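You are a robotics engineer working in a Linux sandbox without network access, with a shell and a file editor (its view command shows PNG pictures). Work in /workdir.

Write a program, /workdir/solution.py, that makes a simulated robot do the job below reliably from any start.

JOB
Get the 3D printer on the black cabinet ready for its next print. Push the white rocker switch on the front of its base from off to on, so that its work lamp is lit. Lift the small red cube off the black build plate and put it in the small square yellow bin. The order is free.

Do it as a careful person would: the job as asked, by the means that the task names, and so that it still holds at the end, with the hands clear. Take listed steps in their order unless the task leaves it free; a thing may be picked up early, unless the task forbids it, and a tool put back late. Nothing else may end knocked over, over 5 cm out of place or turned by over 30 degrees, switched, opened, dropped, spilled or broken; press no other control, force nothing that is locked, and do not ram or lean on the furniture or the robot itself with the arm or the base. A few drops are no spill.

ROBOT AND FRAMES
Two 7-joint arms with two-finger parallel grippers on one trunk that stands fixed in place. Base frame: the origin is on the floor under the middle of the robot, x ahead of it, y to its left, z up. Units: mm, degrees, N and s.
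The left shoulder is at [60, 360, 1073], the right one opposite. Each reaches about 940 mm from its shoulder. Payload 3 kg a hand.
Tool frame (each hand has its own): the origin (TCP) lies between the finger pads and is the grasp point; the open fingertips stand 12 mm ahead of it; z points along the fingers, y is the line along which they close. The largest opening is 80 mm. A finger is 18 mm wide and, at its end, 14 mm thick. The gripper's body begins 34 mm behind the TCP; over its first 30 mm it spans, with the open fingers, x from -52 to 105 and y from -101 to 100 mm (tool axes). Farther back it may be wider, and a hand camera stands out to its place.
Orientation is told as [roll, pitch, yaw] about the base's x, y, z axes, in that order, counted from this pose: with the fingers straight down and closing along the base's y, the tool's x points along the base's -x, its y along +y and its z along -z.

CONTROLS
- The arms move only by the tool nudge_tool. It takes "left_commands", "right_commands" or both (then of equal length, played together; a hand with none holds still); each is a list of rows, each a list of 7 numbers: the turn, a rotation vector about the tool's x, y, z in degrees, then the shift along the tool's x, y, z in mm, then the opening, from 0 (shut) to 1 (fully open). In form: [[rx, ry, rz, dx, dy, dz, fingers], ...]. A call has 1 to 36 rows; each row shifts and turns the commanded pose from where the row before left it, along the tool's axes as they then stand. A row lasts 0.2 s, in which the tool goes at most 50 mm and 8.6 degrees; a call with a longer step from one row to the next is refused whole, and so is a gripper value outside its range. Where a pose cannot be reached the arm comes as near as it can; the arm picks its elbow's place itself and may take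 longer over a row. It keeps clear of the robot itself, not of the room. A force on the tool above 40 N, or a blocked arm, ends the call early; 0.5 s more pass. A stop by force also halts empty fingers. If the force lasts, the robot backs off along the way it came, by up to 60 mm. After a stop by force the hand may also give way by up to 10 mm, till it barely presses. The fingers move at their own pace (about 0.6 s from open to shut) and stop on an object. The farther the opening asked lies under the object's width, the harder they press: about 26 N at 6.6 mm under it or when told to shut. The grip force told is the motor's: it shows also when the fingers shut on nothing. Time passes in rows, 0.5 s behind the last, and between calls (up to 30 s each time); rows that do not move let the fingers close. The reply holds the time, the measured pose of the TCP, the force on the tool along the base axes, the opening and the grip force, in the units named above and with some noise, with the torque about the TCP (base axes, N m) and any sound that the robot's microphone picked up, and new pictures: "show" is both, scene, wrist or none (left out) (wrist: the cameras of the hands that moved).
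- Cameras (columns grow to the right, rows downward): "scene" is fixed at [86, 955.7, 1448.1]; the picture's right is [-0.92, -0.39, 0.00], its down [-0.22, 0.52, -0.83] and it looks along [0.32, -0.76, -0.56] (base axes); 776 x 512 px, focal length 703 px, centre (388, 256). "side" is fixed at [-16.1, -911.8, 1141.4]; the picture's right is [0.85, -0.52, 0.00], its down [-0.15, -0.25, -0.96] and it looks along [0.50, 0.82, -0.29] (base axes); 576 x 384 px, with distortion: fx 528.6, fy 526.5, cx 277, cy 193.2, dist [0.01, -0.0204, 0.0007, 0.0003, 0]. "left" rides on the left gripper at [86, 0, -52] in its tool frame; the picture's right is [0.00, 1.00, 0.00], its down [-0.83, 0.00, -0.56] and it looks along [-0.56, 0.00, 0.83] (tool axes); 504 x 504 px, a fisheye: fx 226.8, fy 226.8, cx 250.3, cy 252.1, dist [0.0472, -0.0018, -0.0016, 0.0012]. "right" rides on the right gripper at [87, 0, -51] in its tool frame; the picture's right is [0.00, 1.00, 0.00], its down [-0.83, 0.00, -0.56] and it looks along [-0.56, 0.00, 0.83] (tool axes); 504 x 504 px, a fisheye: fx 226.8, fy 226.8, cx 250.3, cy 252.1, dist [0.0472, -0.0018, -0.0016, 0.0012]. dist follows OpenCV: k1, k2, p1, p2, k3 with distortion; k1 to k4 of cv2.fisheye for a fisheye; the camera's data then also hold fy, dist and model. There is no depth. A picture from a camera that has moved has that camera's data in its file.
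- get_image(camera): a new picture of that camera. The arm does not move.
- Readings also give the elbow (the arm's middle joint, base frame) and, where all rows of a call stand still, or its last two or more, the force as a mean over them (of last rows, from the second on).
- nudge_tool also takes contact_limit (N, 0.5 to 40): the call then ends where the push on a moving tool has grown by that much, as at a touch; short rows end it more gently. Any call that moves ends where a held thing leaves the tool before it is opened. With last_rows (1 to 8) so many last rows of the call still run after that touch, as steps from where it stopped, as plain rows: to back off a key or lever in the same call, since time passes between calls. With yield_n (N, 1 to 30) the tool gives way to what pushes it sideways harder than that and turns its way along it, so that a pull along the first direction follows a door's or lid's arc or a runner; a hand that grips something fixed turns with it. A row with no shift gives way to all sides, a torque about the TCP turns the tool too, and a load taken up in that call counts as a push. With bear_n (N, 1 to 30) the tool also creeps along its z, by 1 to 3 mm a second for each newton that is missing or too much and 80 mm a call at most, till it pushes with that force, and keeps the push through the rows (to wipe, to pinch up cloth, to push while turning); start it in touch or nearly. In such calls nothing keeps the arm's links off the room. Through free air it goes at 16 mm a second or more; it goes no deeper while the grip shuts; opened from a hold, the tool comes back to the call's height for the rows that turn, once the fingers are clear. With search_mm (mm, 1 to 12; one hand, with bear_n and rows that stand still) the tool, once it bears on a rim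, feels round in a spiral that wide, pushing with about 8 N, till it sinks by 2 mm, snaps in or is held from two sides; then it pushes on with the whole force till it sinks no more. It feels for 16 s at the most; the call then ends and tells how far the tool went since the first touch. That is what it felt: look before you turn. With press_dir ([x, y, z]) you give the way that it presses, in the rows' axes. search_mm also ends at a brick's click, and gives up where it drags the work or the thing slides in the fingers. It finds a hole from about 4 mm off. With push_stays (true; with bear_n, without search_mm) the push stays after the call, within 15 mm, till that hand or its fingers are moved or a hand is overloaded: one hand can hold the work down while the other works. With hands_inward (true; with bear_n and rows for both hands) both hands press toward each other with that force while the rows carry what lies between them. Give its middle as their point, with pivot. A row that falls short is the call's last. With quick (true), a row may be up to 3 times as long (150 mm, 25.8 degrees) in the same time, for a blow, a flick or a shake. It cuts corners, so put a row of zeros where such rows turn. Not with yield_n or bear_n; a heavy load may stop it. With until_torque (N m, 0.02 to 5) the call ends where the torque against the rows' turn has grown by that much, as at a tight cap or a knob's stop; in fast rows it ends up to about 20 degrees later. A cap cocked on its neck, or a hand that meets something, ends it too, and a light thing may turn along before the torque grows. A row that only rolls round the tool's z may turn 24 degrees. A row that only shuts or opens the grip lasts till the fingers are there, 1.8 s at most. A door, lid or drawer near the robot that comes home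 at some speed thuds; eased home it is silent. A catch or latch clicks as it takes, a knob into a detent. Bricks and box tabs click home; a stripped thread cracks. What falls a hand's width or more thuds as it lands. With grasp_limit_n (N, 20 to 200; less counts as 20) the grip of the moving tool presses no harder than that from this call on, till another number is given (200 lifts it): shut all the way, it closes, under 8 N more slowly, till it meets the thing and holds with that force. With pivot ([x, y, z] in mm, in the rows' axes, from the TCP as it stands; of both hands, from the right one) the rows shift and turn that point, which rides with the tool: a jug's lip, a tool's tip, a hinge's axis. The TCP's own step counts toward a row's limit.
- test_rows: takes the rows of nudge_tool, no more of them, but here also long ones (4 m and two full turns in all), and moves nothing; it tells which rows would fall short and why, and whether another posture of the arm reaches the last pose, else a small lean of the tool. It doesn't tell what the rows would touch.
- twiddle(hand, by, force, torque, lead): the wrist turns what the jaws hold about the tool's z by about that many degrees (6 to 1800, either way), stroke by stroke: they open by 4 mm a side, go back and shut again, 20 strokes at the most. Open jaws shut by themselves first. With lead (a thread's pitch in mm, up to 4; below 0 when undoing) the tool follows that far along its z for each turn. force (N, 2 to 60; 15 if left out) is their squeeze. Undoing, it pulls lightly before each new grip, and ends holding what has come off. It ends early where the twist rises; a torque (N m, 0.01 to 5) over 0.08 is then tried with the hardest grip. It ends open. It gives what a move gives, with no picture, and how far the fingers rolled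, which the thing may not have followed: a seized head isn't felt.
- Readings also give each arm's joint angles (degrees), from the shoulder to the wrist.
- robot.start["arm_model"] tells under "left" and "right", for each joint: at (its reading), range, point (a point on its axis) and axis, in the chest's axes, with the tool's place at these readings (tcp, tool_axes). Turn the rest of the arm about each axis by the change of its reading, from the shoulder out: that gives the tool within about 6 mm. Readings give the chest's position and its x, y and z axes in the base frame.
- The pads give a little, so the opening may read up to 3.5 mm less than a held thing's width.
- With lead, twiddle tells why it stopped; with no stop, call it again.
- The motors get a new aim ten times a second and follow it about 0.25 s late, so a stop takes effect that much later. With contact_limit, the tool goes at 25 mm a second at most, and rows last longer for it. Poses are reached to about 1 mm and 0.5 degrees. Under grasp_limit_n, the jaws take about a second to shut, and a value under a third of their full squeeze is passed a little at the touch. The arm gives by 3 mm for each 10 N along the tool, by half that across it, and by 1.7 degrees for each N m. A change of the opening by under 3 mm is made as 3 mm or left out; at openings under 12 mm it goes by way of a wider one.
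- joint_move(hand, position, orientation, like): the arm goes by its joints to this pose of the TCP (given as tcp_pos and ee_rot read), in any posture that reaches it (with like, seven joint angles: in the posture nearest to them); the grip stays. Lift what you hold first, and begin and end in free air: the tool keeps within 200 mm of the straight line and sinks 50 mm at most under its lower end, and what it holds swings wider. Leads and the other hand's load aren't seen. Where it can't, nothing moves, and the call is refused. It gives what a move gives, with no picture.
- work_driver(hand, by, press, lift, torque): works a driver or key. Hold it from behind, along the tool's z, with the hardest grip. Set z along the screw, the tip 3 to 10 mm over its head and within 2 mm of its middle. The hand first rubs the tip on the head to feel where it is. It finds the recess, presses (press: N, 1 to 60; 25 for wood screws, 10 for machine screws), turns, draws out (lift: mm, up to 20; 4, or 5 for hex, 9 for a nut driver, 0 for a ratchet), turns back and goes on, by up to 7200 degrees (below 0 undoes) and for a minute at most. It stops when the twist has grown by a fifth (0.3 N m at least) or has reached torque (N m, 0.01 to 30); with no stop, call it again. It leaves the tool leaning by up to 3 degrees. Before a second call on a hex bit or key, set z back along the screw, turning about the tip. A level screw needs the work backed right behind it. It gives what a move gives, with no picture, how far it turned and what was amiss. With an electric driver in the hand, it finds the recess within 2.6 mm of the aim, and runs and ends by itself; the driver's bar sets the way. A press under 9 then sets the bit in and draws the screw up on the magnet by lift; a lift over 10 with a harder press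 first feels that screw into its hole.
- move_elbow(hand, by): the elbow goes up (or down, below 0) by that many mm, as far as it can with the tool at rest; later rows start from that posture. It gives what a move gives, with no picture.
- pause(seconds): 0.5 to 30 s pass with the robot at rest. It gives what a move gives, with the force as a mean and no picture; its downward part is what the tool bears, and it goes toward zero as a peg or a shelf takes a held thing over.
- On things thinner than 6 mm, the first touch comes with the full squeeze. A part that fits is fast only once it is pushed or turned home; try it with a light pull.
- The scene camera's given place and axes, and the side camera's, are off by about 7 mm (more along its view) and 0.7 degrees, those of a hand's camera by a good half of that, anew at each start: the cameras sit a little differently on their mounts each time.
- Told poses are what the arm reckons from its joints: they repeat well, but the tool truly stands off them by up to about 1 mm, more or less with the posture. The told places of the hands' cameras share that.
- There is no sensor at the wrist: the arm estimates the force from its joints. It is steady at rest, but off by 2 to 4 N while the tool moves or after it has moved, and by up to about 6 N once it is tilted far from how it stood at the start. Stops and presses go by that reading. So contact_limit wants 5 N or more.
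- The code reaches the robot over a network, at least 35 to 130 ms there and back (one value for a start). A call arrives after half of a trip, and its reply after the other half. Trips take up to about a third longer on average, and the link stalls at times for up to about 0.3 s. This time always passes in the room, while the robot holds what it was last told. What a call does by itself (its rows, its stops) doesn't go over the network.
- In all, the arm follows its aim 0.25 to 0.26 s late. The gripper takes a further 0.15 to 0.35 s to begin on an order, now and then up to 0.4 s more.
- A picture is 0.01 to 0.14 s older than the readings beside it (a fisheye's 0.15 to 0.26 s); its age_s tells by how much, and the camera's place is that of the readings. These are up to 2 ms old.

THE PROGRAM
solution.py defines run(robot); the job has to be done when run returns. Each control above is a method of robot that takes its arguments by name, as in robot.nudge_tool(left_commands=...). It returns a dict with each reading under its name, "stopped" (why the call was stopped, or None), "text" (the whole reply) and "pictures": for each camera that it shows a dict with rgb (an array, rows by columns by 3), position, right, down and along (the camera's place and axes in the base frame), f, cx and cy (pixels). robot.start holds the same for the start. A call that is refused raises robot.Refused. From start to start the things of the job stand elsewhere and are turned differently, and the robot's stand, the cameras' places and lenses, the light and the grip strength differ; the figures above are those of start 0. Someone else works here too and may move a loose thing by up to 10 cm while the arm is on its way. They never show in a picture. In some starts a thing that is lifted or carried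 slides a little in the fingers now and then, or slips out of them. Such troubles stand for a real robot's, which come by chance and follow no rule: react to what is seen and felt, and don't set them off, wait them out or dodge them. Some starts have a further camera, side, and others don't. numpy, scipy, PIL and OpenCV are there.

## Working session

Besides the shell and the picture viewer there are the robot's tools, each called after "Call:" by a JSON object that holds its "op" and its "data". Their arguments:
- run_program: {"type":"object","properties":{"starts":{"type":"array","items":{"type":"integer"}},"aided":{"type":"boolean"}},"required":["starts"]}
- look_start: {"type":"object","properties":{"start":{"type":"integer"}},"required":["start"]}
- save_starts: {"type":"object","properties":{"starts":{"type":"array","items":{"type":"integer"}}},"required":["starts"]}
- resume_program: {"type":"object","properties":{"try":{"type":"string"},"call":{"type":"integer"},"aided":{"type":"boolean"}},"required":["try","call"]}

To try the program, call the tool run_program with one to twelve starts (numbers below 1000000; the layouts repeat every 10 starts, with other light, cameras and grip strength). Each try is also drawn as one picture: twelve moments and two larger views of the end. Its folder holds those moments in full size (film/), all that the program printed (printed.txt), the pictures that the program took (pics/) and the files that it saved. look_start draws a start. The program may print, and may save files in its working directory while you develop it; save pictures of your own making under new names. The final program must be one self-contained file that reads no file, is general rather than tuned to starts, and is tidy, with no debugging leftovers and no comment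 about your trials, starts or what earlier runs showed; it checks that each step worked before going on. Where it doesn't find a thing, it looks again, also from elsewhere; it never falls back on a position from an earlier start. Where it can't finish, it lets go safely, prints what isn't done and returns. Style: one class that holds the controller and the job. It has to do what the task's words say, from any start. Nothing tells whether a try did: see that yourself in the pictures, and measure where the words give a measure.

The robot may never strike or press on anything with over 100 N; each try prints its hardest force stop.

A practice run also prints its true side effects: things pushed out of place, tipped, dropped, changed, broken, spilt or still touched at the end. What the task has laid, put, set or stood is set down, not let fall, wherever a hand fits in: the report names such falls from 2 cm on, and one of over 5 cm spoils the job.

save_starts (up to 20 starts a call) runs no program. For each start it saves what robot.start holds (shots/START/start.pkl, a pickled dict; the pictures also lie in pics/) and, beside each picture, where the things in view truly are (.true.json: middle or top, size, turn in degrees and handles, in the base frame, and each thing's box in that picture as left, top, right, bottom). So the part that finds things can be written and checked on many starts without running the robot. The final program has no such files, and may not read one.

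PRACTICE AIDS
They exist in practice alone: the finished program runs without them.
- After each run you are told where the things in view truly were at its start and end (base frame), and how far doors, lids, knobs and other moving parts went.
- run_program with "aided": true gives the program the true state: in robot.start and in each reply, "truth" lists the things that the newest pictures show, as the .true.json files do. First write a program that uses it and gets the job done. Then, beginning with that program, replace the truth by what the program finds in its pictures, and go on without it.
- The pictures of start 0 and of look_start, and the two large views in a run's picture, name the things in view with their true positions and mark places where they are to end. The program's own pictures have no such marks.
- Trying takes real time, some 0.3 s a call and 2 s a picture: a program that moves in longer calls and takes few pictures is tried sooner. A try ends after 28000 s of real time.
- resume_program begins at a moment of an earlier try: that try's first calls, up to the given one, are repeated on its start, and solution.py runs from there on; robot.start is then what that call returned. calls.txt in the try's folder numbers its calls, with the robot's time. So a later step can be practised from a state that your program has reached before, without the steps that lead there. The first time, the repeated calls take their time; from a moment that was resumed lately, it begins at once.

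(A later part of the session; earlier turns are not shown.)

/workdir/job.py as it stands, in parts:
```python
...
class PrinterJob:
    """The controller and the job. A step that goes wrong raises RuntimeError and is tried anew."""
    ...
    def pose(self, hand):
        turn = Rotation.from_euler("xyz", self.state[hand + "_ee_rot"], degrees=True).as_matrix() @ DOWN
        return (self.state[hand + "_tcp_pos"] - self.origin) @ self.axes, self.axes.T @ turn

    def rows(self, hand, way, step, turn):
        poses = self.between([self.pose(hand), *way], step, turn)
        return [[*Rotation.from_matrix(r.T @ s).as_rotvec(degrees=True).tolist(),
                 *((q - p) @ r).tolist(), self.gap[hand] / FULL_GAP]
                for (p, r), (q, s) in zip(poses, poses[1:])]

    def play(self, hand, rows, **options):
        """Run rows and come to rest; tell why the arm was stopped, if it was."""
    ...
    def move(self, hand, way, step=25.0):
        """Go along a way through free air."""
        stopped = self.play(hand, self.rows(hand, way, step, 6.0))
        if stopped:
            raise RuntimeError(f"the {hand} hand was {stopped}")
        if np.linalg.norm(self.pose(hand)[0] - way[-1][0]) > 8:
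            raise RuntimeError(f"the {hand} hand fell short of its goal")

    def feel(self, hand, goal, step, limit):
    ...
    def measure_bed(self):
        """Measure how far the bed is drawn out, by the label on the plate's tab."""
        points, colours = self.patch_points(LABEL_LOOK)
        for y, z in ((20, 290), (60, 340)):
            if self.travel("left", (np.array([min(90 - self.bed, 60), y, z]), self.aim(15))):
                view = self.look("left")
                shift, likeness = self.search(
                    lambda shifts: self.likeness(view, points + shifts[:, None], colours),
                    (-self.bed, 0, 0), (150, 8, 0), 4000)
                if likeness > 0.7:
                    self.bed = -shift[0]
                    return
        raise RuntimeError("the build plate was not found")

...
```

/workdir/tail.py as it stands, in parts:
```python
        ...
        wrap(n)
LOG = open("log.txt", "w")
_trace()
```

```bash
cd /workdir && cut -c1-220 runs/013_start3/log.txt
```

```text
[4] calibrate['left'] -> True [-1.3, -2.5, -10.1]
[4] calibrate['right'] -> True [1.1, -1.4, 0.9]
[4] find_printer[] -> None origin [579.8, -68.5, 598.7] yaw -0.81
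[9] set_gap['right', 0.0] -> None at [[-87.9, -133.1, 381.1], 'R15/1'] gap 0.0 F [0.8, -0.5, -0.4]
[11] travel['right', [[-10.0, -130.0, 148.0], 'R8/0']] -> True
[16] fit_rocker[['view', 'view', 'view'], 15] -> [-12.0, [-0.7, -1.2, -0.6]]
[28] feel['right', [[-3.0, -130.0, 60.0], 'R8/0'], 1.5, 14] -> True at [[-1.8, -129.7, 69.8], 'R8/0'] gap 0.0 F [-2.4, 0.2, 3.3]
[31] fit_rocker[['view'], 3] -> [12.0, [0.9, -0.4, -0.7]]
[31] switch_lamp_on[] -> True origin [579.1, -69.8, 598.1] yaw -0.81
[36] travel['right', [[-175.4, -262.8, 401.9], 'R0/1']] -> True
[36] withdraw['right'] -> True
[37] set_gap['left', 80.0] -> None at [[-93.2, 268.5, 381.8], 'R15/1'] gap 80.1 F [1.2, -1.1, -1.1]
[37] fit['bin', [-65.2, 353.1, 20.0, 0.0], [25, 15, 1, 50]] -> [[-66.1, 352.9, 20.9, -4.7], 0.51]
[37] candidates['view', 'bin'] -> [[-66.1, 352.9, 20.9, -4.7]]
[40] travel['left', [[-43.3, 412.9, 150.5], 'R2/0']] -> True
[42] travel['left', [[-43.3, 332.9, 150.5], 'R2/0']] -> True
[42] fit['bin', [-66.1, 352.9, 20.9, -4.7], [35, 25, 15, 50]] -> [[-64.6, 354.3, 19.8, -5.0], 0.45]
[42] fit['bin', [-64.6, 354.3, 20.0, -5.0], [8, 8, 0, 10]] -> [[-64.7, 354.3, 20.0, -5.0], 0.46]
[42] measure['bin', [-66.1, 352.9, 20.9, -4.7]] -> [-64.7, 354.3, 20.0, -5.0] base [519.5, 285.4, 618.1]
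[42] find['bin'] -> [-64.7, 354.3, 20.0, -5.0] base [519.5, 285.4, 618.1]
[42] candidates['view', 'cube'] -> []
[46] travel['left', [[10.0, 40.0, 335.0], 'R25/0']] -> True
[46] fit['cube', [185.4, 1.6, 146.9, 0.0], [25, 15, 1, 50]] -> [[184.0, 1.8, 147.9, 2.7], 0.31]
[46] fit['cube', [108.1, -155.8, 146.9, 0.0], [25, 15, 1, 50]] -> [[96.1, -147.1, 147.9, -27.9], 2.17]
[46] candidates['view', 'cube'] -> [[184.0, 1.8, 147.9, 2.7], [96.1, -147.1, 147.9, -27.9]]
[48] travel['left', [[108.5, 61.8, 255.6], 'R47/0']] -> True
[49] travel['left', [[108.5, 1.8, 255.6], 'R47/0']] -> True
[49] fit['cube', [184.0, 1.8, 147.9, 2.7], [35, 25, 15, 50]] -> [[184.7, 3.9, 149.1, 2.3], 0.41]
[49] fit['cube', [184.7, 3.9, 146.9, 2.3], [8, 8, 0, 10]] -> [[188.2, 3.0, 146.9, 3.0], 0.62]
[49] measure['cube', [184.0, 1.8, 147.9, 2.7]] -> [186.4, 3.5, 146.9, 2.6] base [765.6, -68.9, 745.0]
[49] find['cube'] -> [186.4, 3.5, 146.9, 2.6] base [765.6, -68.9, 745.0]
[51] set_gap['left', 48.0] -> None at [[107.5, 2.3, 256.2], 'R47/0'] gap 47.9 F [1.4, -1.0, 1.0]
[52] travel['left', [[143.5, 1.5, 181.0], 'R53/3'], [[[179.4, 3.1, 153.9], 'R53/3']]] -> True
[52] fit['cube', [186.4, 3.5, 146.9, 2.6], [40, 40, 0, 20]] -> [[146.4, 3.4, 146.9, 22.6], 17.52]
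[52] still_there['cube', [186.4, 3.5, 146.9, 2.6], 9] -> False
[52] pick[[186.4, 3.5, 146.9, 2.6]] RAISED the cube is no longer where it was
[52] move_cube[] RAISED the cube is no longer where it was
[54] set_gap['left', 80.0] -> None at [[144.6, 1.7, 180.6], 'R53/2'] gap 80.1 F [1.8, 0.2, 0.3]
[54] candidates['view', 'bin'] -> []
[56] travel['left', [[10.0, 40.0, 335.0], 'R25/0']] -> True
[56] fit['bin', [-45.5, 344.1, 20.0, 0.0], [25, 15, 1, 50]] -> [[-62.1, 354.5, 20.0, -4.7], 1.63]
[56] candidates['view', 'bin'] -> [[-62.1, 354.5, 20.0, -4.7]]
[60] travel['left', [[-39.4, 414.5, 149.6], 'R2/0']] -> True
[62] travel['left', [[-39.4, 334.5, 149.6], 'R2/0']] -> True
[62] fit['bin', [-62.1, 354.5, 20.0, -4.7], [35, 25, 15, 50]] -> [[-65.0, 354.0, 20.6, -5.4], 0.48]
[62] fit['bin', [-65.0, 354.0, 20.0, -5.4], [8, 8, 0, 10]] -> [[-64.8, 353.7, 20.0, -5.2], 0.5]
[62] measure['bin', [-62.1, 354.5, 20.0, -4.7]] -> [-64.9, 353.9, 20.0, -5.3] base [519.2, 285.0, 618.1]
[62] find['bin'] -> [-64.9, 353.9, 20.0, -5.3] base [519.2, 285.0, 618.1]
[62] candidates['view', 'cube'] -> []
[66] travel['left', [[10.0, 40.0, 335.0], 'R25/0']] -> True
[66] fit['cube', [195.7, 54.2, 146.9, 0.0], [25, 15, 1, 50]] -> [[193.8, 53.7, 147.9, -3.9], 0.41]
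[66] candidates['view', 'cube'] -> [[193.8, 53.7, 147.9, -3.9]]
[68] travel['left', [[118.3, 113.7, 255.6], 'R47/0']] -> True
[70] travel['left', [[118.3, 33.7, 255.6], 'R47/0']] -> True
[70] fit['cube', [193.8, 53.7, 147.9, -3.9], [35, 25, 15, 50]] -> [[194.2, 55.7, 148.8, -0.7], 0.34]
[70] fit['cube', [194.2, 55.7, 146.9, -0.7], [8, 8, 0, 10]] -> [[197.6, 55.1, 146.9, 1.9], 0.67]
[70] measure['cube', [193.8, 53.7, 147.9, -3.9]] -> [195.9, 55.4, 146.9, 0.6] base [775.8, -17.2, 745.0]
[70] find['cube'] -> [195.9, 55.4, 146.9, 0.6] base [775.8, -17.2, 745.0]
[72] set_gap['left', 48.0] -> None at [[118.5, 33.1, 255.5], 'R47/0'] gap 47.9 F [0.9, -0.7, -0.2]
[75] travel['left', [[60, 20, 290], 'R15/0']] -> True
[75] measure_bed[] -> None bed 2.7
[77] set_gap['left', 0.0] -> None at [[59.2, 20.5, 290.2], 'R15/0'] gap 0.0 F [2.4, -0.5, 1.0]
[80] travel['left', [[145.3, 0.0, 161.4], 'R35/0'], [[[83.0, 0.0, 149.4], 'R35/0']]] -> True
[83] feel['left', [[145.3, 0.0, 143.4], 'R35/0'], 2.0, 6] -> True at [[145.3, -0.5, 151.0], 'R35/0'] gap 0.0 F [1.1, 0.9, 0.5]
[88] slide_bed[65.0] RAISED the left hand fell short of its goal
[88] bring_out[[195.9, 55.4, 146.9, 0.6]] RAISED the left hand fell short of its goal
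[88] pick[[195.9, 55.4, 146.9, 0.6]] RAISED the left hand fell short of its goal
[88] move_cube[] RAISED the left hand fell short of its goal
[90] set_gap['left', 80.0] -> None at [[68.1, -0.4, 167.9], 'R34/0'] gap 79.4 F [1.3, 0.2, -0.8]
[90] candidates['view', 'bin'] -> []
[92] travel['left', [[10.0, 40.0, 335.0], 'R25/0']] -> True
[92] fit['bin', [-44.5, 344.0, 20.0, 0.0], [25, 15, 1, 50]] -> [[-61.4, 355.1, 19.0, -4.7], 1.73]
[92] candidates['view', 'bin'] -> [[-61.4, 355.1, 19.0, -4.7]]
[96] travel['left', [[-38.6, 415.1, 148.6], 'R2/0']] -> True
[98] travel['left', [[-38.6, 335.1, 148.6], 'R2/0']] -> True
[98] fit['bin', [-61.4, 355.1, 19.0, -4.7], [35, 25, 15, 50]] -> [[-64.4, 354.4, 19.0, -4.9], 0.53]
[98] fit['bin', [-64.4, 354.4, 20.0, -4.9], [8, 8, 0, 10]] -> [[-64.8, 354.5, 20.0, -4.8], 0.58]
[98] measure['bin', [-61.4, 355.1, 19.0, -4.7]] -> [-64.6, 354.4, 20.0, -4.8] base [519.6, 285.6, 618.1]
[98] find['bin'] -> [-64.6, 354.4, 20.0, -4.8] base [519.6, 285.6, 618.1]
[98] candidates['view', 'cube'] -> []
[101] travel['left', [[10.0, 40.0, 335.0], 'R25/0']] -> True
[101] fit['cube', [129.6, 53.6, 146.9, 0.0], [25, 15, 1, 50]] -> [[128.7, 53.2, 147.9, -4.7], 0.38]
[101] fit['cube', [105.4, -157.3, 146.9, 0.0], [25, 15, 1, 50]] -> [[97.2, -148.2, 147.7, -30.8], 1.59]
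[101] candidates['view', 'cube'] -> [[128.7, 53.2, 147.9, -4.7], [97.2, -148.2, 147.7, -30.8]]
[103] travel['left', [[73.0, 113.2, 267.1], 'R37/0']] -> True
[105] travel['left', [[73.0, 33.2, 267.1], 'R37/0']] -> True
[105] fit['cube', [128.7, 53.2, 147.9, -4.7], [35, 25, 15, 50]] -> [[128.6, 54.7, 148.6, 1.1], 0.43]
[105] fit['cube', [128.6, 54.7, 146.9, 1.1], [8, 8, 0, 10]] -> [[130.3, 54.3, 146.9, -0.7], 0.56]
[105] measure['cube', [128.7, 53.2, 147.9, -4.7]] -> [129.4, 54.5, 146.9, 0.2] base [709.3, -17.1, 745.0]
[105] find['cube'] -> [129.4, 54.5, 146.9, 0.2] base [709.3, -17.1, 745.0]
[106] set_gap['left', 48.0] -> None at [[73.4, 33.0, 266.5], 'R37/0'] gap 47.6 F [1.4, 1.1, -0.6]
[108] travel['left', [[100.6, 54.4, 190.8], 'R35/0'], [[[126.4, 54.5, 153.9], 'R35/0']]] -> True
[108] fit['cube', [129.4, 54.5, 146.9, 0.2], [40, 40, 0, 20]] -> [[128.1, 53.9, 146.9, 0.2], 0.47]
[108] still_there['cube', [129.4, 54.5, 146.9, 0.2], 9] -> True
[111] feel['left', [[126.4, 54.5, 153.9], 'R35/0'], 4.0, 8] -> False at [[126.8, 55.1, 154.4], 'R35/0'] gap 47.6 F [2.0, 1.5, 0.5]
[113] set_gap['left', 0.0] -> None at [[126.9, 54.8, 154.6], 'R35/0'] gap 24.8 F [1.7, 1.6, 0.5]
[116] pick[[129.4, 54.5, 146.9, 0.2]] -> None
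[123] travel['left', [[-63.8, 353.9, 82.7], 'R10/-50'], [[[-63.8, 353.9, 27.7], 'R10/-50']]] -> True
[123] fit['bin', [-64.6, 354.4, 20.0, -4.8], [40, 40, 0, 20]] -> [[-63.9, 353.4, 20.0, -5.4], 1.03]
[123] still_there['bin', [-64.6, 354.4, 20.0, -4.8], 9] -> True
[128] feel['left', [[-63.8, 353.9, 15.7], 'R10/-50'], 3.0, 6] -> True at [[-63.4, 353.3, 28.7], 'R10/-50'] gap 24.8 F [1.3, 2.7, 0.3]
[128] lower[[-63.8, 353.9, 27.7], 'R10/-50'] -> True at [[-63.4, 353.3, 28.7], 'R10/-50'] gap 24.8 F [1.3, 2.7, 0.3]
[128] fit['bin', [-64.6, 354.4, 20.0, -4.8], [40, 40, 0, 20]] -> [[-62.3, 351.9, 20.0, -5.4], 3.92]
[128] still_there['bin', [-64.6, 354.4, 20.0, -4.8], 22] -> True
[129] set_gap['left', 33.8] -> None at [[-63.9, 353.1, 28.6], 'R10/-50'] gap 33.9 F [1.7, 1.6, 0.1]
[132] let_go[] -> None
[132] place[] -> None
[132] move_cube[] -> False
[134] set_gap['left', 80.0] -> None at [[-63.7, 353.3, 98.6], 'R10/-50'] gap 80.1 F [1.6, 0.0, 0.6]
[134] fit['bin', [-66.0, 357.3, 20.0, 0.0], [25, 15, 1, 50]] -> [[-63.6, 353.2, 20.0, -5.4], 0.47]
[134] candidates['view', 'bin'] -> [[-63.6, 353.2, 20.0, -5.4]]
[136] travel['left', [[-40.8, 413.2, 149.5], 'R2/0']] -> True
[138] travel['left', [[-40.8, 333.2, 149.5], 'R2/0']] -> True
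[138] fit['bin', [-63.6, 353.2, 20.0, -5.4], [35, 25, 15, 50]] -> [[-64.5, 353.8, 19.5, -5.0], 0.45]
[138] fit['bin', [-64.5, 353.8, 20.0, -5.0], [8, 8, 0, 10]] -> [[-64.6, 353.9, 20.0, -5.1], 0.48]
[138] measure['bin', [-63.6, 353.2, 20.0, -5.4]] -> [-64.5, 353.8, 20.0, -5.1] base [519.7, 285.0, 618.1]
[138] find['bin'] -> [-64.5, 353.8, 20.0, -5.1] base [519.7, 285.0, 618.1]
[138] fit['cube', [-60.4, 356.7, 12.5, 0.0], [25, 15, 1, 50]] -> [[-57.1, 358.1, 11.5, 37.4], 1.15]
[138] candidates['view', 'cube'] -> [[-57.1, 358.1, 11.5, 37.4]]
[140] travel['left', [[-34.3, 418.1, 141.1], 'R2/0']] -> True
[141] travel['left', [[-34.3, 338.1, 141.1], 'R2/0']] -> True
[141] fit['cube', [-57.1, 358.1, 11.5, 37.4], [35, 25, 15, 50]] -> [[-62.9, 352.9, 12.3, 37.7], 1.07]
[141] fit['cube', [-62.9, 352.9, 12.5, 37.7], [8, 8, 0, 10]] -> [[-63.0, 353.0, 12.5, 38.1], 1.07]
[141] measure['cube', [-57.1, 358.1, 11.5, 37.4]] -> [-62.9, 352.9, 12.5, 37.9] base [521.2, 284.0, 610.6]
[141] find['cube'] -> [-62.9, 352.9, 12.5, 37.9] base [521.2, 284.0, 610.6]
[141] move_cube[] -> True
[141] put_down[] -> True
[145] travel['left', [[28.7, 20.0, 290.0], 'R15/0']] -> True
[145] measure_bed[] -> None bed 67.7
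[147] set_gap['left', 0.0] -> None at [[29.7, 20.6, 290.0], 'R15/0'] gap 0.0 F [-1.4, 0.6, -0.4]
[149] travel['left', [[80.3, 50.0, 161.4], 'R35/0'], [[[146.0, 50.0, 149.4], 'R35/0']]] -> True
[151] feel['left', [[80.3, 50.0, 143.4], 'R35/0'], 2.0, 6] -> True at [[80.9, 50.1, 151.1], 'R35/0'] gap 0.0 F [1.8, -0.2, 0.6]
[158] travel['left', [[60, 20, 290], 'R15/0']] -> True
[158] measure_bed[] -> None bed 4.8
[158] slide_bed[2.0] -> None bed 4.8
[158] restore_bed[] -> True
[162] travel['left', [[-184.8, 397.2, 401.9], 'R0/1']] -> True
[162] withdraw['left'] -> True
[164] travel['right', [[-175.4, -262.8, 401.9], 'R0/1']] -> True
[164] withdraw['right'] -> True
```

View /workdir/runs/013_start3/film.png

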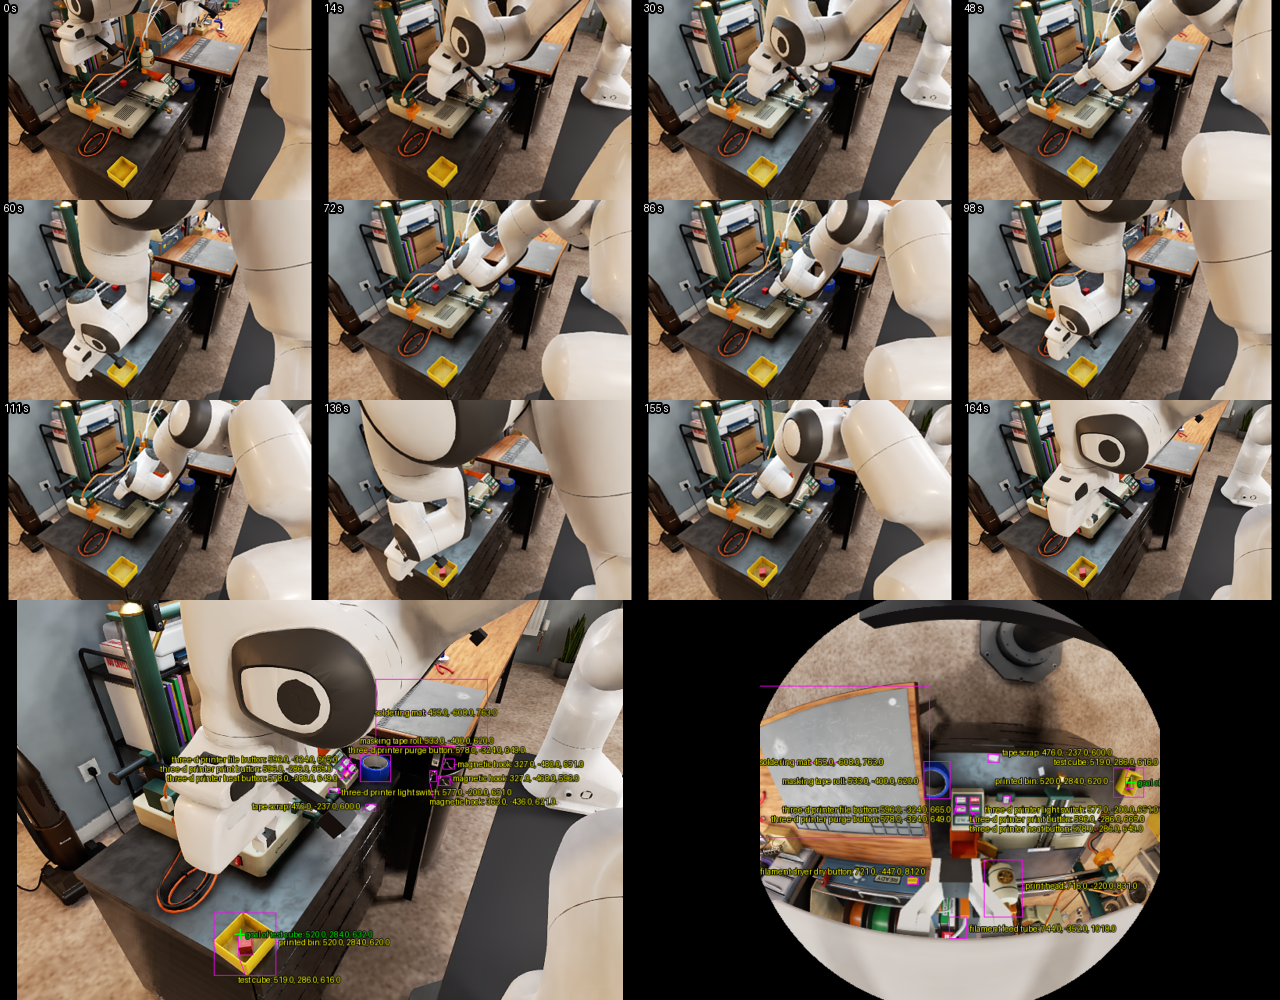

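```bash
cd /workdir && grep -n -i "stop\|force" runs/013_start3/calls.txt | cut -c1-260 | head -20; sed -n 120,135p runs/013_start3/calls.txt | cut -c1-200; ls runs/013_start3/pics | head -60 | tr '\n' ' '
```

```text
120 138.2 s get_image
121 138.4 s test_rows
122 139.9 s nudge_tool
123 139.9 s get_image
124 140.1 s test_rows
125 141.4 s nudge_tool
126 141.4 s get_image
127 141.9 s test_rows
128 145.0 s nudge_tool
129 145.1 s get_image
130 147.1 s nudge_tool
131 147.2 s test_rows
132 149.0 s nudge_tool
133 151.2 s nudge_tool
134 154.6 s nudge_tool
135 156.3 s nudge_tool
000_left.json 000_left.png 000_right.json 000_right.png 000_scene.json 000_scene.png 000_side.json 000_side.png 003_left.json 003_left.png 004_right.json 004_right.png 005_left.json 005_left.png 006_right.json 006_right.png 012_right.json 012_right.png 015_right.json 015_right.png 017_right.json 017_right.png 025_right.json 025_right.png 030_left.json 030_left.png 033_left.json 033_left.png 037_left.json 037_left.png 038_left.json 038_left.png 041_left.json 041_left.png 045_left.json 045_left.png 048_left.json 048_left.png 052_left.json 052_left.png 055_left.json 055_left.png 058_left.json 058_left.png 062_left.json 062_left.png 065_left.json 065_left.png 066_left.json 066_left.png 070_left.json 070_left.png 073_left.json 073_left.png 076_left.json 076_left.png 081_left.json 081_left.png 091_left.json 091_left.png 
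```

```bash
cd /workdir && python - <<'E'
s=open('tail.py').read()
s=s.replace('''LOG = open("log.txt", "w")''','''class _Spy:
    def __init__(s, r): s.r = r; s.last = None
    def __getattr__(s, n):
        f = getattr(s.r, n)
        if n not in ("nudge_tool", "get_image"): return f
        def g(**k):
            r = f(**k)
            if n == "nudge_tool":
                notes = [l for l in r["text"].split("\\n") if l.strip() and not l.startswith(("left", "right", "chest", "time", "stopped"))]
                if r["stopped"] or notes: LOG.write(f"      NUDGE {(r['stopped'] or '')[:110]} | {' / '.join(notes)[:160]}\\n")
            t = r.get("truth")
            if t:
                t = t["things"] if isinstance(t, dict) else t
                for x in t:
                    if x["name"] in ("test cube", "build plate", "print bed", "printed bin"):
                        v = (x["centre"], x.get("yaw"), x.get("now"))
                        if s.__dict__.setdefault("seen", {}).get(x["name"]) != v:
                            s.seen[x["name"]] = v; LOG.write(f"      TRUTH {x['name']} {v}\\n")
            return r
        return g
def run(robot):
    PrinterJob(_Spy(robot)).run()
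LOG = open("log.txt", "w")''')
open('tail.py','w').write(s)
s=open('job.py').read()
s=s.replace('''        stopped = self.play(hand, self.rows(hand, way, step, 6.0))
        if stopped:
            raise RuntimeError(f"the {hand} hand was {stopped}")
        if np.linalg.norm(self.pose(hand)[0] - way[-1][0]) > 8:
            raise RuntimeError(f"the {hand} hand fell short of its goal")
''','''        for leg, tolerance in ((way, 3), (way[-1:], 8)):
            stopped = self.play(hand, self.rows(hand, leg, step, 6.0))
            if stopped:
                raise RuntimeError(f"the {hand} hand was {stopped}")
            miss = np.linalg.norm(self.pose(hand)[0] - way[-1][0])
            if miss < tolerance:
                return
            if miss > 25:
                break
        raise RuntimeError(f"the {hand} hand fell short of its goal")
''')
s=s.replace("np.array([min(90 - self.bed, 60), y, z])","np.array([60 - self.bed, y, z])")
open('job.py','w').write(s)
E
cat job.py tail.py > solution.py
```

```text
(no output)
```

Call:
{"op": "run_program", "data": {"starts": [3,2], "aided": true}}

```text
start 3: the program ran to its end; ended at 300 s after 325 calls; force stops 0; side effects: none; picture: runs/014_start3/film.png
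truly, at the start (base frame, mm): three-d printer light switch middle [575.0, -200.0, 651.0], turned to -12.0 degrees (shut -12.0, open 12.0); test cube middle [763.0, -70.0, 747.0], turned -90.0 degrees; printed bin middle [520.0, 284.0, 620.0], turned -6.0 degrees; print head cable middle [727.0, -25.0, 905.0]; printer gantry middle [787.0, 8.0, 814.0], slid to -0.0 (shut -16.0, open 240.0); filament feed tube middle [744.0, -352.0, 1018.0]; print head middle [716.0, -220.0, 831.0], slid to -0.0 (shut -14.0, open 280.0); three-d printer power switch middle [650.0, 136.0, 646.0], turned to 12.0 degrees (shut -12.0, open 12.0); black camera lead middle [734.0, 219.0, 642.0]; orange camera lead middle [733.0, 217.0, 634.0]; build plate middle [844.0, -70.0, 733.0], turned -90.0 degrees; three-d printer belt knob middle [491.0, -66.0, 672.0], turned to 135.0 degrees (shut 0.0, open 270.0); three-d printer print button middle [596.0, -286.0, 665.0], slid to -0.0 (shut 0.0, open 3.0); tied coil of cable middle [729.0, 222.0, 607.0], turned -86.0 degrees; print bed middle [857.0, -69.0, 725.0], slid to 0.0 (shut 0.0, open 270.0); filament dryer dry button middle [721.0, -447.0, 812.0], slid to -0.0 (shut 0.0, open 3.0)
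truly, at the end (base frame, mm): three-d printer light switch middle [577.0, -200.0, 651.0], turned to 11.9 degrees (shut -12.0, open 12.0); test cube middle [763.0, -70.0, 747.0], turned -90.0 degrees; printed bin middle [520.0, 284.0, 620.0], turned -6.0 degrees; filament feed tube middle [744.0, -352.0, 1018.0]; soldering mat middle [455.0, -608.0, 763.0], turned -89.0 degrees; print head middle [716.0, -220.0, 831.0], slid to -0.0 (shut -14.0, open 280.0); magnetic hook middle [327.0, -480.0, 651.0], turned -90.0 degrees; three-d printer file button middle [596.0, -324.0, 665.0], slid to -0.0 (shut 0.0, open 3.0); filament dryer dry button middle [721.0, -447.0, 812.0], slid to -0.0 (shut 0.0, open 3.0); three-d printer print button middle [596.0, -286.0, 665.0], slid to -0.0 (shut 0.0, open 3.0); three-d printer purge button middle [578.0, -324.0, 649.0], slid to -0.0 (shut 0.0, open 3.0); three-d printer heat button middle [578.0, -286.0, 649.0], slid to -0.0 (shut 0.0, open 3.0); magnetic hook middle [363.0, -436.0, 621.0], turned -180.0 degrees; masking tape roll middle [533.0, -400.0, 620.0], turned 60.0 degrees; tape scrap middle [476.0, -237.0, 600.0], turned -15.0 degrees; three-d printer belt knob middle [491.0, -66.0, 672.0], turned to 135.0 degrees (shut 0.0, open 270.0)
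truly, parts that move: three-d printer light switch turns from -12 (shut) to 12 (open) degrees: -12 at the start, -12 to 11.9 on the way, 11.9 at the end; printer gantry slides from -16 (shut) to 240 (open) mm: -0 at the start, -0 to -0 on the way, -0 at the end; print head slides from -14 (shut) to 280 (open) mm: -0 at the start, -0 to -0 on the way, -0 at the end; three-d printer power switch turns from -12 (shut) to 12 (open) degrees: 12 at the start, 12 to 12 on the way, 12 at the end; three-d printer belt knob turns from 0 (shut) to 270 (open) degrees: 135 at the start, 135 to 135 on the way, 135 at the end; three-d printer print button slides from 0 (shut) to 3 (open) mm: -0 at the start, -0 to -0 on the way, -0 at the end; print bed slides from 0 (shut) to 270 (open) mm: 0 at the start, 0 to 0 on the way, 0 at the end; filament dryer dry button slides from 0 (shut) to 3 (open) mm: -0 at the start, -0 to -0 on the way, -0 at the end
move_cube: the cube is no longer where it was
move_cube: there is no clear way to the build plate
move_cube: the cube is no longer where it was
move_cube: the cube is no longer where it was
move_cube: the cube is no longer where it was
move_cube: the cube is no longer where it was
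move_cube: the cube is no longer where it was
move_cube: the cube is no longer where it was
move_cube: the cube is no longer where it was
move_cube: the cube is no longer where it was
move_cube: the cube is no longer where it was
move_cube: the cube is no longer where it was
Not done: the cube is not in the bin.

start 2: the program ran to its end; ended at 148 s after 144 calls; force stops 0; side effects: none; picture: runs/014_start2/film.png
truly, at the start (base frame, mm): three-d printer light switch middle [575.0, -100.0, 651.0], turned to -12.0 degrees (shut -12.0, open 12.0); test cube middle [763.0, 30.0, 747.0], turned -90.0 degrees; printed bin middle [578.0, 340.0, 620.0], turned -114.0 degrees; filament feed tube middle [744.0, -252.0, 1018.0]; print head middle [716.0, -120.0, 831.0], slid to -0.0 (shut -14.0, open 280.0); print head cable middle [727.0, 75.0, 905.0]; filament dryer dry button middle [721.0, -347.0, 812.0], slid to -0.0 (shut 0.0, open 3.0); three-d printer file button middle [596.0, -224.0, 665.0], slid to -0.0 (shut 0.0, open 3.0); three-d printer print button middle [596.0, -186.0, 665.0], slid to -0.0 (shut 0.0, open 3.0); printer gantry middle [787.0, 108.0, 814.0], slid to -0.0 (shut -16.0, open 240.0); three-d printer purge button middle [578.0, -224.0, 649.0], slid to -0.0 (shut 0.0, open 3.0); three-d printer heat button middle [578.0, -186.0, 649.0], slid to -0.0 (shut 0.0, open 3.0); filament spool middle [885.0, -362.0, 879.0], turned -172.0 degrees; filament dryer heat dial middle [716.0, -507.0, 812.0], turned to 0.0 degrees (shut 0.0, open 120.0); soldering mat middle [455.0, -508.0, 763.0], turned -89.0 degrees; three-d printer belt knob middle [491.0, 34.0, 672.0], turned to 135.0 degrees (shut 0.0, open 270.0)
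truly, at the end (base frame, mm): three-d printer light switch middle [577.0, -100.0, 651.0], turned to 12.0 degrees (shut -12.0, open 12.0); test cube middle [583.0, 332.0, 616.0], turned -161.0 degrees; printed bin middle [578.0, 340.0, 620.0], turned -114.0 degrees; soldering mat middle [455.0, -508.0, 763.0], turned -89.0 degrees; filament feed tube middle [744.0, -252.0, 1018.0]; magnetic hook middle [327.0, -380.0, 651.0], turned -90.0 degrees; filament dryer dry button middle [721.0, -347.0, 812.0], slid to -0.0 (shut 0.0, open 3.0); magnetic hook middle [363.0, -336.0, 621.0], turned 180.0 degrees; three-d printer file button middle [596.0, -224.0, 665.0], slid to -0.0 (shut 0.0, open 3.0); masking tape roll middle [533.0, -300.0, 620.0], turned 60.0 degrees; three-d printer purge button middle [578.0, -224.0, 649.0], slid to -0.0 (shut 0.0, open 3.0); filament dryer heat dial middle [716.0, -507.0, 812.0], turned to 0.0 degrees (shut 0.0, open 120.0); magnetic hook middle [327.0, -368.0, 596.0], turned -90.0 degrees; three-d printer print button middle [596.0, -186.0, 665.0], slid to -0.0 (shut 0.0, open 3.0); print head middle [716.0, -120.0, 831.0], slid to -0.0 (shut -14.0, open 280.0); three-d printer heat button middle [578.0, -186.0, 649.0], slid to -0.0 (shut 0.0, open 3.0)
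truly, parts that move: three-d printer light switch turns from -12 (shut) to 12 (open) degrees: -12 at the start, -12 to 12 on the way, 12 at the end; print head slides from -14 (shut) to 280 (open) mm: -0 at the start, -0 to -0 on the way, -0 at the end; filament dryer dry button slides from 0 (shut) to 3 (open) mm: -0 at the start, -0 to -0 on the way, -0 at the end; three-d printer file button slides from 0 (shut) to 3 (open) mm: -0 at the start, -0 to -0 on the way, -0 at the end; three-d printer print button slides from 0 (shut) to 3 (open) mm: -0 at the start, -0 to -0 on the way, -0 at the end; printer gantry slides from -16 (shut) to 240 (open) mm: -0 at the start, -0 to -0 on the way, -0 at the end; three-d printer purge button slides from 0 (shut) to 3 (open) mm: -0 at the start, -0 to -0 on the way, -0 at the end; three-d printer heat button slides from 0 (shut) to 3 (open) mm: -0 at the start, -0 to -0 on the way, -0 at the end
move_cube: the cube is no longer where it was
move_cube: the cube is no longer where it was
move_cube: the cube is no longer where it was
Done.
```

```bash
cd /workdir && grep -v "^\[[0-9]*\] \(travel\|candidates\|measure\[\|set_gap\)\|fit\['bin'\|find\['bin" runs/014_start3/log.txt | cut -c1-200 | head -60; echo ------; grep -v "^\[[0-9]*\] \(travel\|candidates\|measure\[\|set_gap\)\|fit\['bin'\|find\['bin" runs/014_start2/log.txt | cut -c1-200 | head -70; ls runs/014_start3/pics/*left.png | head -12
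```

```text
      TRUTH test cube ([763.0, -70.0, 747.0], -90.0, None)
      TRUTH printed bin ([520.0, 284.0, 620.0], -6.0, None)
[4] calibrate['left'] -> True [-1.4, -2.6, -10.1]
[4] calibrate['right'] -> True [1.1, -1.5, 1.1]
[4] find_printer[] -> None origin [579.8, -68.3, 598.4] yaw -0.72
      TRUTH build plate ([844.0, -70.0, 733.0], -90.0, None)
[15] fit_rocker[['view', 'view', 'view'], 15] -> [-12.0, [-0.2, -1.9, -2.3]]
      NUDGE stopped in row 8 (right hand): the force on the tool changed by as much as was asked; the commanded pose now l | heard: click
[26] feel['right', [[-3.0, -130.0, 60.0], 'R8/0'], 1.5, 14] -> True at [[-3.3, -130.0, 72.1], 'R8/0'] gap 0.0 F [0.1, 0.4, 3.3]
[29] fit_rocker[['view'], 3] -> [12.0, [0.6, 0.3, 0.8]]
[29] switch_lamp_on[] -> True origin [579.6, -70.2, 596.1] yaw -0.72
[34] withdraw['right'] -> True
      TRUTH print bed ([857.0, -69.0, 725.0], None, 0.0)
[43] fit['cube', [188.6, 0.7, 146.9, 0.0], [25, 15, 1, 50]] -> [[187.5, 1.1, 147.9, 5.3], 0.42]
[46] fit['cube', [187.5, 1.1, 147.9, 5.3], [35, 25, 15, 50]] -> [[185.8, 3.4, 150.4, 2.2], 0.51]
[46] fit['cube', [185.8, 3.4, 146.9, 2.2], [8, 8, 0, 10]] -> [[192.7, 1.8, 146.9, 2.4], 0.98]
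[46] find['cube'] -> [189.2, 2.6, 146.9, 2.3] base [768.8, -70.0, 743.0]
[50] fit['cube', [189.2, 2.6, 146.9, 2.3], [40, 40, 0, 20]] -> [[207.9, 4.6, 146.9, 6.1], 3.32]
[50] still_there['cube', [189.2, 2.6, 146.9, 2.3], 9] -> False
[50] pick[[189.2, 2.6, 146.9, 2.3]] RAISED the cube is no longer where it was
[50] move_cube[] RAISED the cube is no longer where it was
[63] fit['cube', [189.7, 1.2, 146.9, 0.0], [25, 15, 1, 50]] -> [[188.9, 1.6, 147.9, 5.7], 0.37]
[63] fit['cube', [111.1, -159.8, 146.9, 0.0], [25, 15, 1, 50]] -> [[98.0, -150.0, 147.6, -25.4], 2.12]
[66] fit['cube', [188.9, 1.6, 147.9, 5.7], [35, 25, 15, 50]] -> [[186.8, 3.7, 150.6, 1.9], 0.59]
[66] fit['cube', [186.8, 3.7, 146.9, 1.9], [8, 8, 0, 10]] -> [[193.1, 2.0, 146.9, 3.4], 1.04]
[66] find['cube'] -> [189.9, 2.9, 146.9, 2.6] base [769.5, -69.7, 743.0]
[70] measure_bed[] -> None bed 1.0
[72] slide_bed[65.0] RAISED there is no clear way to the build plate
[72] bring_out[[189.9, 2.9, 146.9, 2.6]] RAISED there is no clear way to the build plate
[72] pick[[189.9, 2.9, 146.9, 2.6]] RAISED there is no clear way to the build plate
[72] move_cube[] RAISED there is no clear way to the build plate
[86] fit['cube', [188.3, 0.8, 146.9, 0.0], [25, 15, 1, 50]] -> [[188.0, 1.3, 147.9, 4.4], 0.34]
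[89] fit['cube', [188.0, 1.3, 147.9, 4.4], [35, 25, 15, 50]] -> [[184.8, 3.0, 150.4, 2.8], 0.53]
[89] fit['cube', [184.8, 3.0, 146.9, 2.8], [8, 8, 0, 10]] -> [[191.0, 1.4, 146.9, 3.6], 0.92]
[89] find['cube'] -> [187.9, 2.2, 146.9, 3.2] base [767.5, -70.3, 743.0]
[92] fit['cube', [187.9, 2.2, 146.9, 3.2], [40, 40, 0, 20]] -> [[196.8, 5.6, 146.9, 1.4], 2.5]
[92] still_there['cube', [187.9, 2.2, 146.9, 3.2], 9] -> False
[92] pick[[187.9, 2.2, 146.9, 3.2]] RAISED the cube is no longer where it was
[92] move_cube[] RAISED the cube is no longer where it was
[105] fit['cube', [188.4, 1.6, 146.9, 0.0], [25, 15, 1, 50]] -> [[187.5, 2.0, 147.9, 5.6], 0.38]
[109] fit['cube', [187.5, 2.0, 147.9, 5.6], [35, 25, 15, 50]] -> [[185.9, 3.8, 150.1, 2.5], 0.44]
[109] fit['cube', [185.9, 3.8, 146.9, 2.5], [8, 8, 0, 10]] -> [[191.0, 2.6, 146.9, 2.2], 0.81]
[109] find['cube'] -> [188.5, 3.2, 146.9, 2.3] base [768.1, -69.3, 743.0]
[112] fit['cube', [188.5, 3.2, 146.9, 2.3], [40, 40, 0, 20]] -> [[165.3, 5.4, 146.9, -1.6], 2.73]
[112] still_there['cube', [188.5, 3.2, 146.9, 2.3], 9] -> False
[112] pick[[188.5, 3.2, 146.9, 2.3]] RAISED the cube is no longer where it was
[112] move_cube[] RAISED the cube is no longer where it was
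[125] fit['cube', [188.5, 0.8, 146.9, 0.0], [25, 15, 1, 50]] -> [[188.0, 1.1, 147.9, 5.2], 0.44]
[128] fit['cube', [188.0, 1.1, 147.9, 5.2], [35, 25, 15, 50]] -> [[185.8, 4.0, 149.8, 3.4], 0.49]
[128] fit['cube', [185.8, 4.0, 146.9, 3.4], [8, 8, 0, 10]] -> [[191.0, 2.6, 146.9, 5.1], 0.78]
[128] find['cube'] -> [188.4, 3.3, 146.9, 4.2] base [768.0, -69.2, 743.0]
[132] fit['cube', [188.4, 3.3, 146.9, 4.2], [40, 40, 0, 20]] -> [[202.2, 3.0, 146.9, -3.8], 2.17]
[132] still_there['cube', [188.4, 3.3, 146.9, 4.2], 9] -> False
[132] pick[[188.4, 3.3, 146.9, 4.2]] RAISED the cube is no longer where it was
[132] move_cube[] RAISED the cube is no longer where it was
[145] fit['cube', [188.0, 1.2, 146.9, 0.0], [25, 15, 1, 50]] -> [[186.7, 1.4, 147.9, 3.4], 0.37]
[145] fit['cube', [111.3, -156.6, 146.9, 0.0], [25, 15, 1, 50]] -> [[91.9, -142.4, 147.9, -8.2], 2.63]
[149] fit['cube', [186.7, 1.4, 147.9, 3.4], [35, 25, 15, 50]] -> [[185.8, 4.5, 150.2, 0.8], 0.51]
[149] fit['cube', [185.8, 4.5, 146.9, 0.8], [8, 8, 0, 10]] -> [[192.3, 3.0, 146.9, 1.1], 0.93]
[149] find['cube'] -> [189.0, 3.8, 146.9, 0.9] base [768.7, -68.8, 743.0]
------
      TRUTH test cube ([763.0, 30.0, 747.0], -90.0, None)
      TRUTH printed bin ([578.0, 340.0, 620.0], -114.0, None)
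[3] calibrate['left'] -> True [3.2, -5.6, -4.3]
[3] calibrate['right'] -> True [-3.0, 1.0, -2.8]
[3] find_printer[] -> None origin [574.3, 30.7, 601.5] yaw -0.71
      TRUTH build plate ([844.0, 30.0, 733.0], -90.0, None)
[15] fit_rocker[['view', 'view', 'view'], 15] -> [-12.0, [2.9, -1.3, -2.4]]
      NUDGE stopped in row 11 (right hand): the force on the tool changed by as much as was asked; the commanded pose now  | heard: click
[27] feel['right', [[-3.0, -130.0, 60.0], 'R8/0'], 1.5, 14] -> True at [[-2.8, -130.0, 68.9], 'R8/0'] gap 0.0 F [0.9, -0.1, 2.8]
[29] fit_rocker[['view'], 3] -> [12.0, [2.6, 0.4, -3.0]]
[29] switch_lamp_on[] -> True origin [577.1, 29.4, 599.1] yaw -0.71
[34] withdraw['right'] -> True
      TRUTH print bed ([857.0, 31.0, 725.0], None, 0.0)
[44] fit['cube', [186.3, 1.5, 146.9, 0.0], [25, 15, 1, 50]] -> [[185.3, 1.9, 147.9, 1.5], 0.14]
[48] fit['cube', [185.3, 1.9, 147.9, 1.5], [35, 25, 15, 50]] -> [[187.6, 3.0, 147.2, 0.3], 0.19]
[48] fit['cube', [187.6, 3.0, 146.9, 0.3], [8, 8, 0, 10]] -> [[188.5, 2.8, 146.9, 0.1], 0.22]
[48] find['cube'] -> [188.1, 2.9, 146.9, 0.2] base [765.2, 30.0, 746.0]
[51] fit['cube', [188.1, 2.9, 146.9, 0.2], [40, 40, 0, 20]] -> [[200.1, 2.6, 146.9, -5.7], 1.08]
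[51] still_there['cube', [188.1, 2.9, 146.9, 0.2], 9] -> False
[51] pick[[188.1, 2.9, 146.9, 0.2]] RAISED the cube is no longer where it was
[51] move_cube[] RAISED the cube is no longer where it was
[61] fit['cube', [169.1, 18.1, 146.9, 0.0], [25, 15, 1, 50]] -> [[186.0, 3.1, 147.9, -15.0], 1.14]
[66] fit['cube', [186.0, 3.1, 147.9, -15.0], [35, 25, 15, 50]] -> [[185.8, 3.1, 148.1, -0.7], 0.25]
[66] fit['cube', [185.8, 3.1, 146.9, -0.7], [8, 8, 0, 10]] -> [[188.3, 2.5, 146.9, -1.9], 0.37]
[66] find['cube'] -> [187.0, 2.8, 146.9, -1.3] base [764.2, 29.8, 746.0]
[69] fit['cube', [187.0, 2.8, 146.9, -1.3], [40, 40, 0, 20]] -> [[201.1, 1.2, 146.9, -7.4], 1.29]
[69] still_there['cube', [187.0, 2.8, 146.9, -1.3], 9] -> False
[69] pick[[187.0, 2.8, 146.9, -1.3]] RAISED the cube is no longer where it was
[69] move_cube[] RAISED the cube is no longer where it was
[83] fit['cube', [186.4, 2.0, 146.9, 0.0], [25, 15, 1, 50]] -> [[186.3, 2.2, 147.8, 2.2], 0.2]
[87] fit['cube', [186.3, 2.2, 147.8, 2.2], [35, 25, 15, 50]] -> [[186.9, 2.9, 147.7, 0.2], 0.2]
[87] fit['cube', [186.9, 2.9, 146.9, 0.2], [8, 8, 0, 10]] -> [[188.4, 2.6, 146.9, -0.1], 0.26]
[87] find['cube'] -> [187.7, 2.8, 146.9, 0.1] base [764.8, 29.8, 746.0]
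[90] fit['cube', [187.7, 2.8, 146.9, 0.1], [40, 40, 0, 20]] -> [[201.2, 3.2, 146.9, 3.4], 0.94]
[90] still_there['cube', [187.7, 2.8, 146.9, 0.1], 9] -> False
[90] pick[[187.7, 2.8, 146.9, 0.1]] RAISED the cube is no longer where it was
[90] move_cube[] RAISED the cube is no longer where it was
[99] fit['cube', [167.9, 20.9, 146.9, 0.0], [25, 15, 1, 50]] -> [[184.2, 5.9, 147.9, -19.3], 1.22]
[104] fit['cube', [184.2, 5.9, 147.9, -19.3], [35, 25, 15, 50]] -> [[186.7, 2.8, 148.1, 0.4], 0.44]
[104] fit['cube', [186.7, 2.8, 146.9, 0.4], [8, 8, 0, 10]] -> [[189.8, 2.2, 146.9, -1.7], 0.6]
[104] find['cube'] -> [188.2, 2.5, 146.9, -0.7] base [765.4, 29.5, 746.0]
[108] fit['cube', [188.2, 2.5, 146.9, -0.7], [40, 40, 0, 20]] -> [[196.2, 3.5, 146.9, -6.6], 3.53]
[108] still_there['cube', [188.2, 2.5, 146.9, -0.7], 9] -> True
[111] feel['left', [[179.2, 2.6, 154.4], 'R53/-1'], 4.0, 8] -> False at [[179.6, 3.3, 153.7], 'R53/-1'] gap 47.9 F [1.2, -0.9, 1.0]
      TRUTH test cube ([763.0, 30.0, 747.0], -91.0, None)
      TRUTH test cube ([715.0, 29.0, 784.0], -91.0, None)
[116] pick[[188.2, 2.5, 146.9, -0.7]] -> None
      TRUTH test cube ([579.0, 342.0, 677.0], -161.0, None)
[123] still_there['bin', [-2.7, 311.0, 20.0, -22.7], 9] -> True
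      NUDGE stopped in row 21 (left hand): the force on the tool changed by as much as was asked; the commanded pose now l | 
      TRUTH test cube ([579.0, 341.0, 622.0], -161.0, None)
[128] feel['left', [[-2.0, 311.0, 19.5], 'R0/-70'], 3.0, 6] -> True at [[-1.6, 310.2, 30.8], 'R0/-70'] gap 25.1 F [0.1, -2.2, 1.6]
[128] lower[[-2.0, 311.0, 31.5], 'R0/-70'] -> True at [[-1.6, 310.2, 30.8], 'R0/-70'] gap 25.1 F [0.1, -2.2, 1.6]
[128] still_there['bin', [-2.7, 311.0, 20.0, -22.7], 22] -> True
      TRUTH test cube ([583.0, 332.0, 616.0], -161.0, None)
[132] let_go[] -> None
[132] place[] -> None
[132] move_cube[] -> False
[139] fit['cube', [8.3, 302.5, 12.5, 0.0], [25, 15, 1, 50]] -> [[11.4, 303.6, 11.5, 17.7], 1.02]
[143] fit['cube', [11.4, 303.6, 11.5, 17.7], [35, 25, 15, 50]] -> [[3.0, 301.8, 15.3, 19.8], 1.51]
[143] fit['cube', [3.0, 301.8, 12.5, 19.8], [8, 8, 0, 10]] -> [[4.0, 301.7, 12.5, 21.4], 1.59]
[143] find['cube'] -> [3.5, 301.8, 12.5, 20.6] base [584.4, 331.1, 611.6]
[143] move_cube[] -> True
[143] put_down[] -> True
[143] restore_bed[] -> True
[146] withdraw['left'] -> True
[148] withdraw['right'] -> True
runs/014_start3/pics/000_left.png
runs/014_start3/pics/003_left.png
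runs/014_start3/pics/005_left.png
runs/014_start3/pics/030_left.png
runs/014_start3/pics/033_left.png
runs/014_start3/pics/037_left.png
runs/014_start3/pics/038_left.png
runs/014_start3/pics/041_left.png
runs/014_start3/pics/045_left.png
runs/014_start3/pics/048_left.png
runs/014_start3/pics/052_left.png
runs/014_start3/pics/055_left.png
```

```bash
cd /workdir && cat > mp.py <<'E'
import sys,cv2,numpy as np
# mp.py out ncols scale files...
out,n,sc=sys.argv[1],int(sys.argv[2]),float(sys.argv[3]);ims=[]
for f in sys.argv[4:]:
    im=cv2.imread(f);im=cv2.resize(im,None,fx=sc,fy=sc,interpolation=cv2.INTER_CUBIC);cv2.putText(im,f.replace('runs/','').replace('pics/',''),(5,18),0,.55,(0,255,0),1);ims.append(im)
H=max(i.shape[0] for i in ims);W=max(i.shape[1] for i in ims)
ims=[cv2.copyMakeBorder(i,0,H-i.shape[0],0,W-i.shape[1],0) for i in ims]
while len(ims)%n: ims.append(np.zeros_like(ims[0]))
cv2.imwrite(out,np.vstack([np.hstack(ims[i:i+n]) for i in range(0,len(ims),n)]))
E
python mp.py v/a.png 3 1.0 runs/014_start3/pics/0{41,45,48,52}_left.png runs/013_start3/pics/052_left.png runs/014_start2/pics/05{1,2}_left.png 2>&1 | tail -1; ls runs/014_start2/pics/*left.png | head -12 | tr '\n' ' '; cat runs/014_start3/pics/052_left.json; grep -h "right" runs/006_start*/log.txt | grep -i "stopped" | cut -c1-120 | head
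```

```text
runs/014_start2/pics/000_left.png runs/014_start2/pics/003_left.png runs/014_start2/pics/005_left.png runs/014_start2/pics/030_left.png runs/014_start2/pics/033_left.png runs/014_start2/pics/037_left.png runs/014_start2/pics/038_left.png runs/014_start2/pics/041_left.png runs/014_start2/pics/045_left.png runs/014_start2/pics/048_left.png runs/014_start2/pics/053_left.png runs/014_start2/pics/055_left.png {"position": [629.2, -68.5, 741.1], "right": [0.0173, 0.9999, -0.0017], "down": [0.0509, 0.0008, 0.9987], "along": [0.9986, -0.0173, -0.0509], "f": 226.8, "cx": 250.3, "cy": 252.1, "fy": 226.8, "dist": [0.0472, -0.0018, -0.0016, 0.0012], "model": "fisheye", "age_s": 0.194}('right', [573.0, -100.0, 661.0], [573.3, -99.5, 668.0], 0.0, 'stopped in row 8 (right hand): the force on the tool chan
('right', [573.0, -200.0, 661.0], [573.7, -200.4, 668.4], 0.0, 'stopped in row 8 (right hand): the force on the tool cha
('right', [573.0, -200.0, 661.0], [573.2, -199.4, 668.0], 0.0, 'stopped in row 9 (right hand): the force on the tool cha
('right', [573.0, -150.0, 661.0], [574.2, -150.2, 668.0], 0.0, 'stopped in row 9 (right hand): the force on the tool cha
('right', [573.0, -200.0, 661.0], [573.7, -199.9, 667.8], 0.0, 'stopped in row 9 (right hand): the force on the tool cha
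('right', [573.0, -200.0, 661.0], [573.7, -199.9, 668.2], 0.0, 'stopped in row 9 (right hand): the force on the tool cha
('right', [573.0, -150.0, 661.0], [573.8, -149.8, 668.4], 0.0, 'stopped in row 9 (right hand): the force on the tool cha
('right', [573.0, -150.0, 661.0], [573.8, -150.3, 668.1], 0.0, 'stopped in row 8 (right hand): the force on the tool cha
```

```bash
cd /workdir && python mp.py v/a.png 3 1.0 runs/014_start3/pics/0{41,45,48,52}_left.png runs/013_start3/pics/052_left.png runs/014_start2/pics/053_left.png
```

```text
(no output)
```

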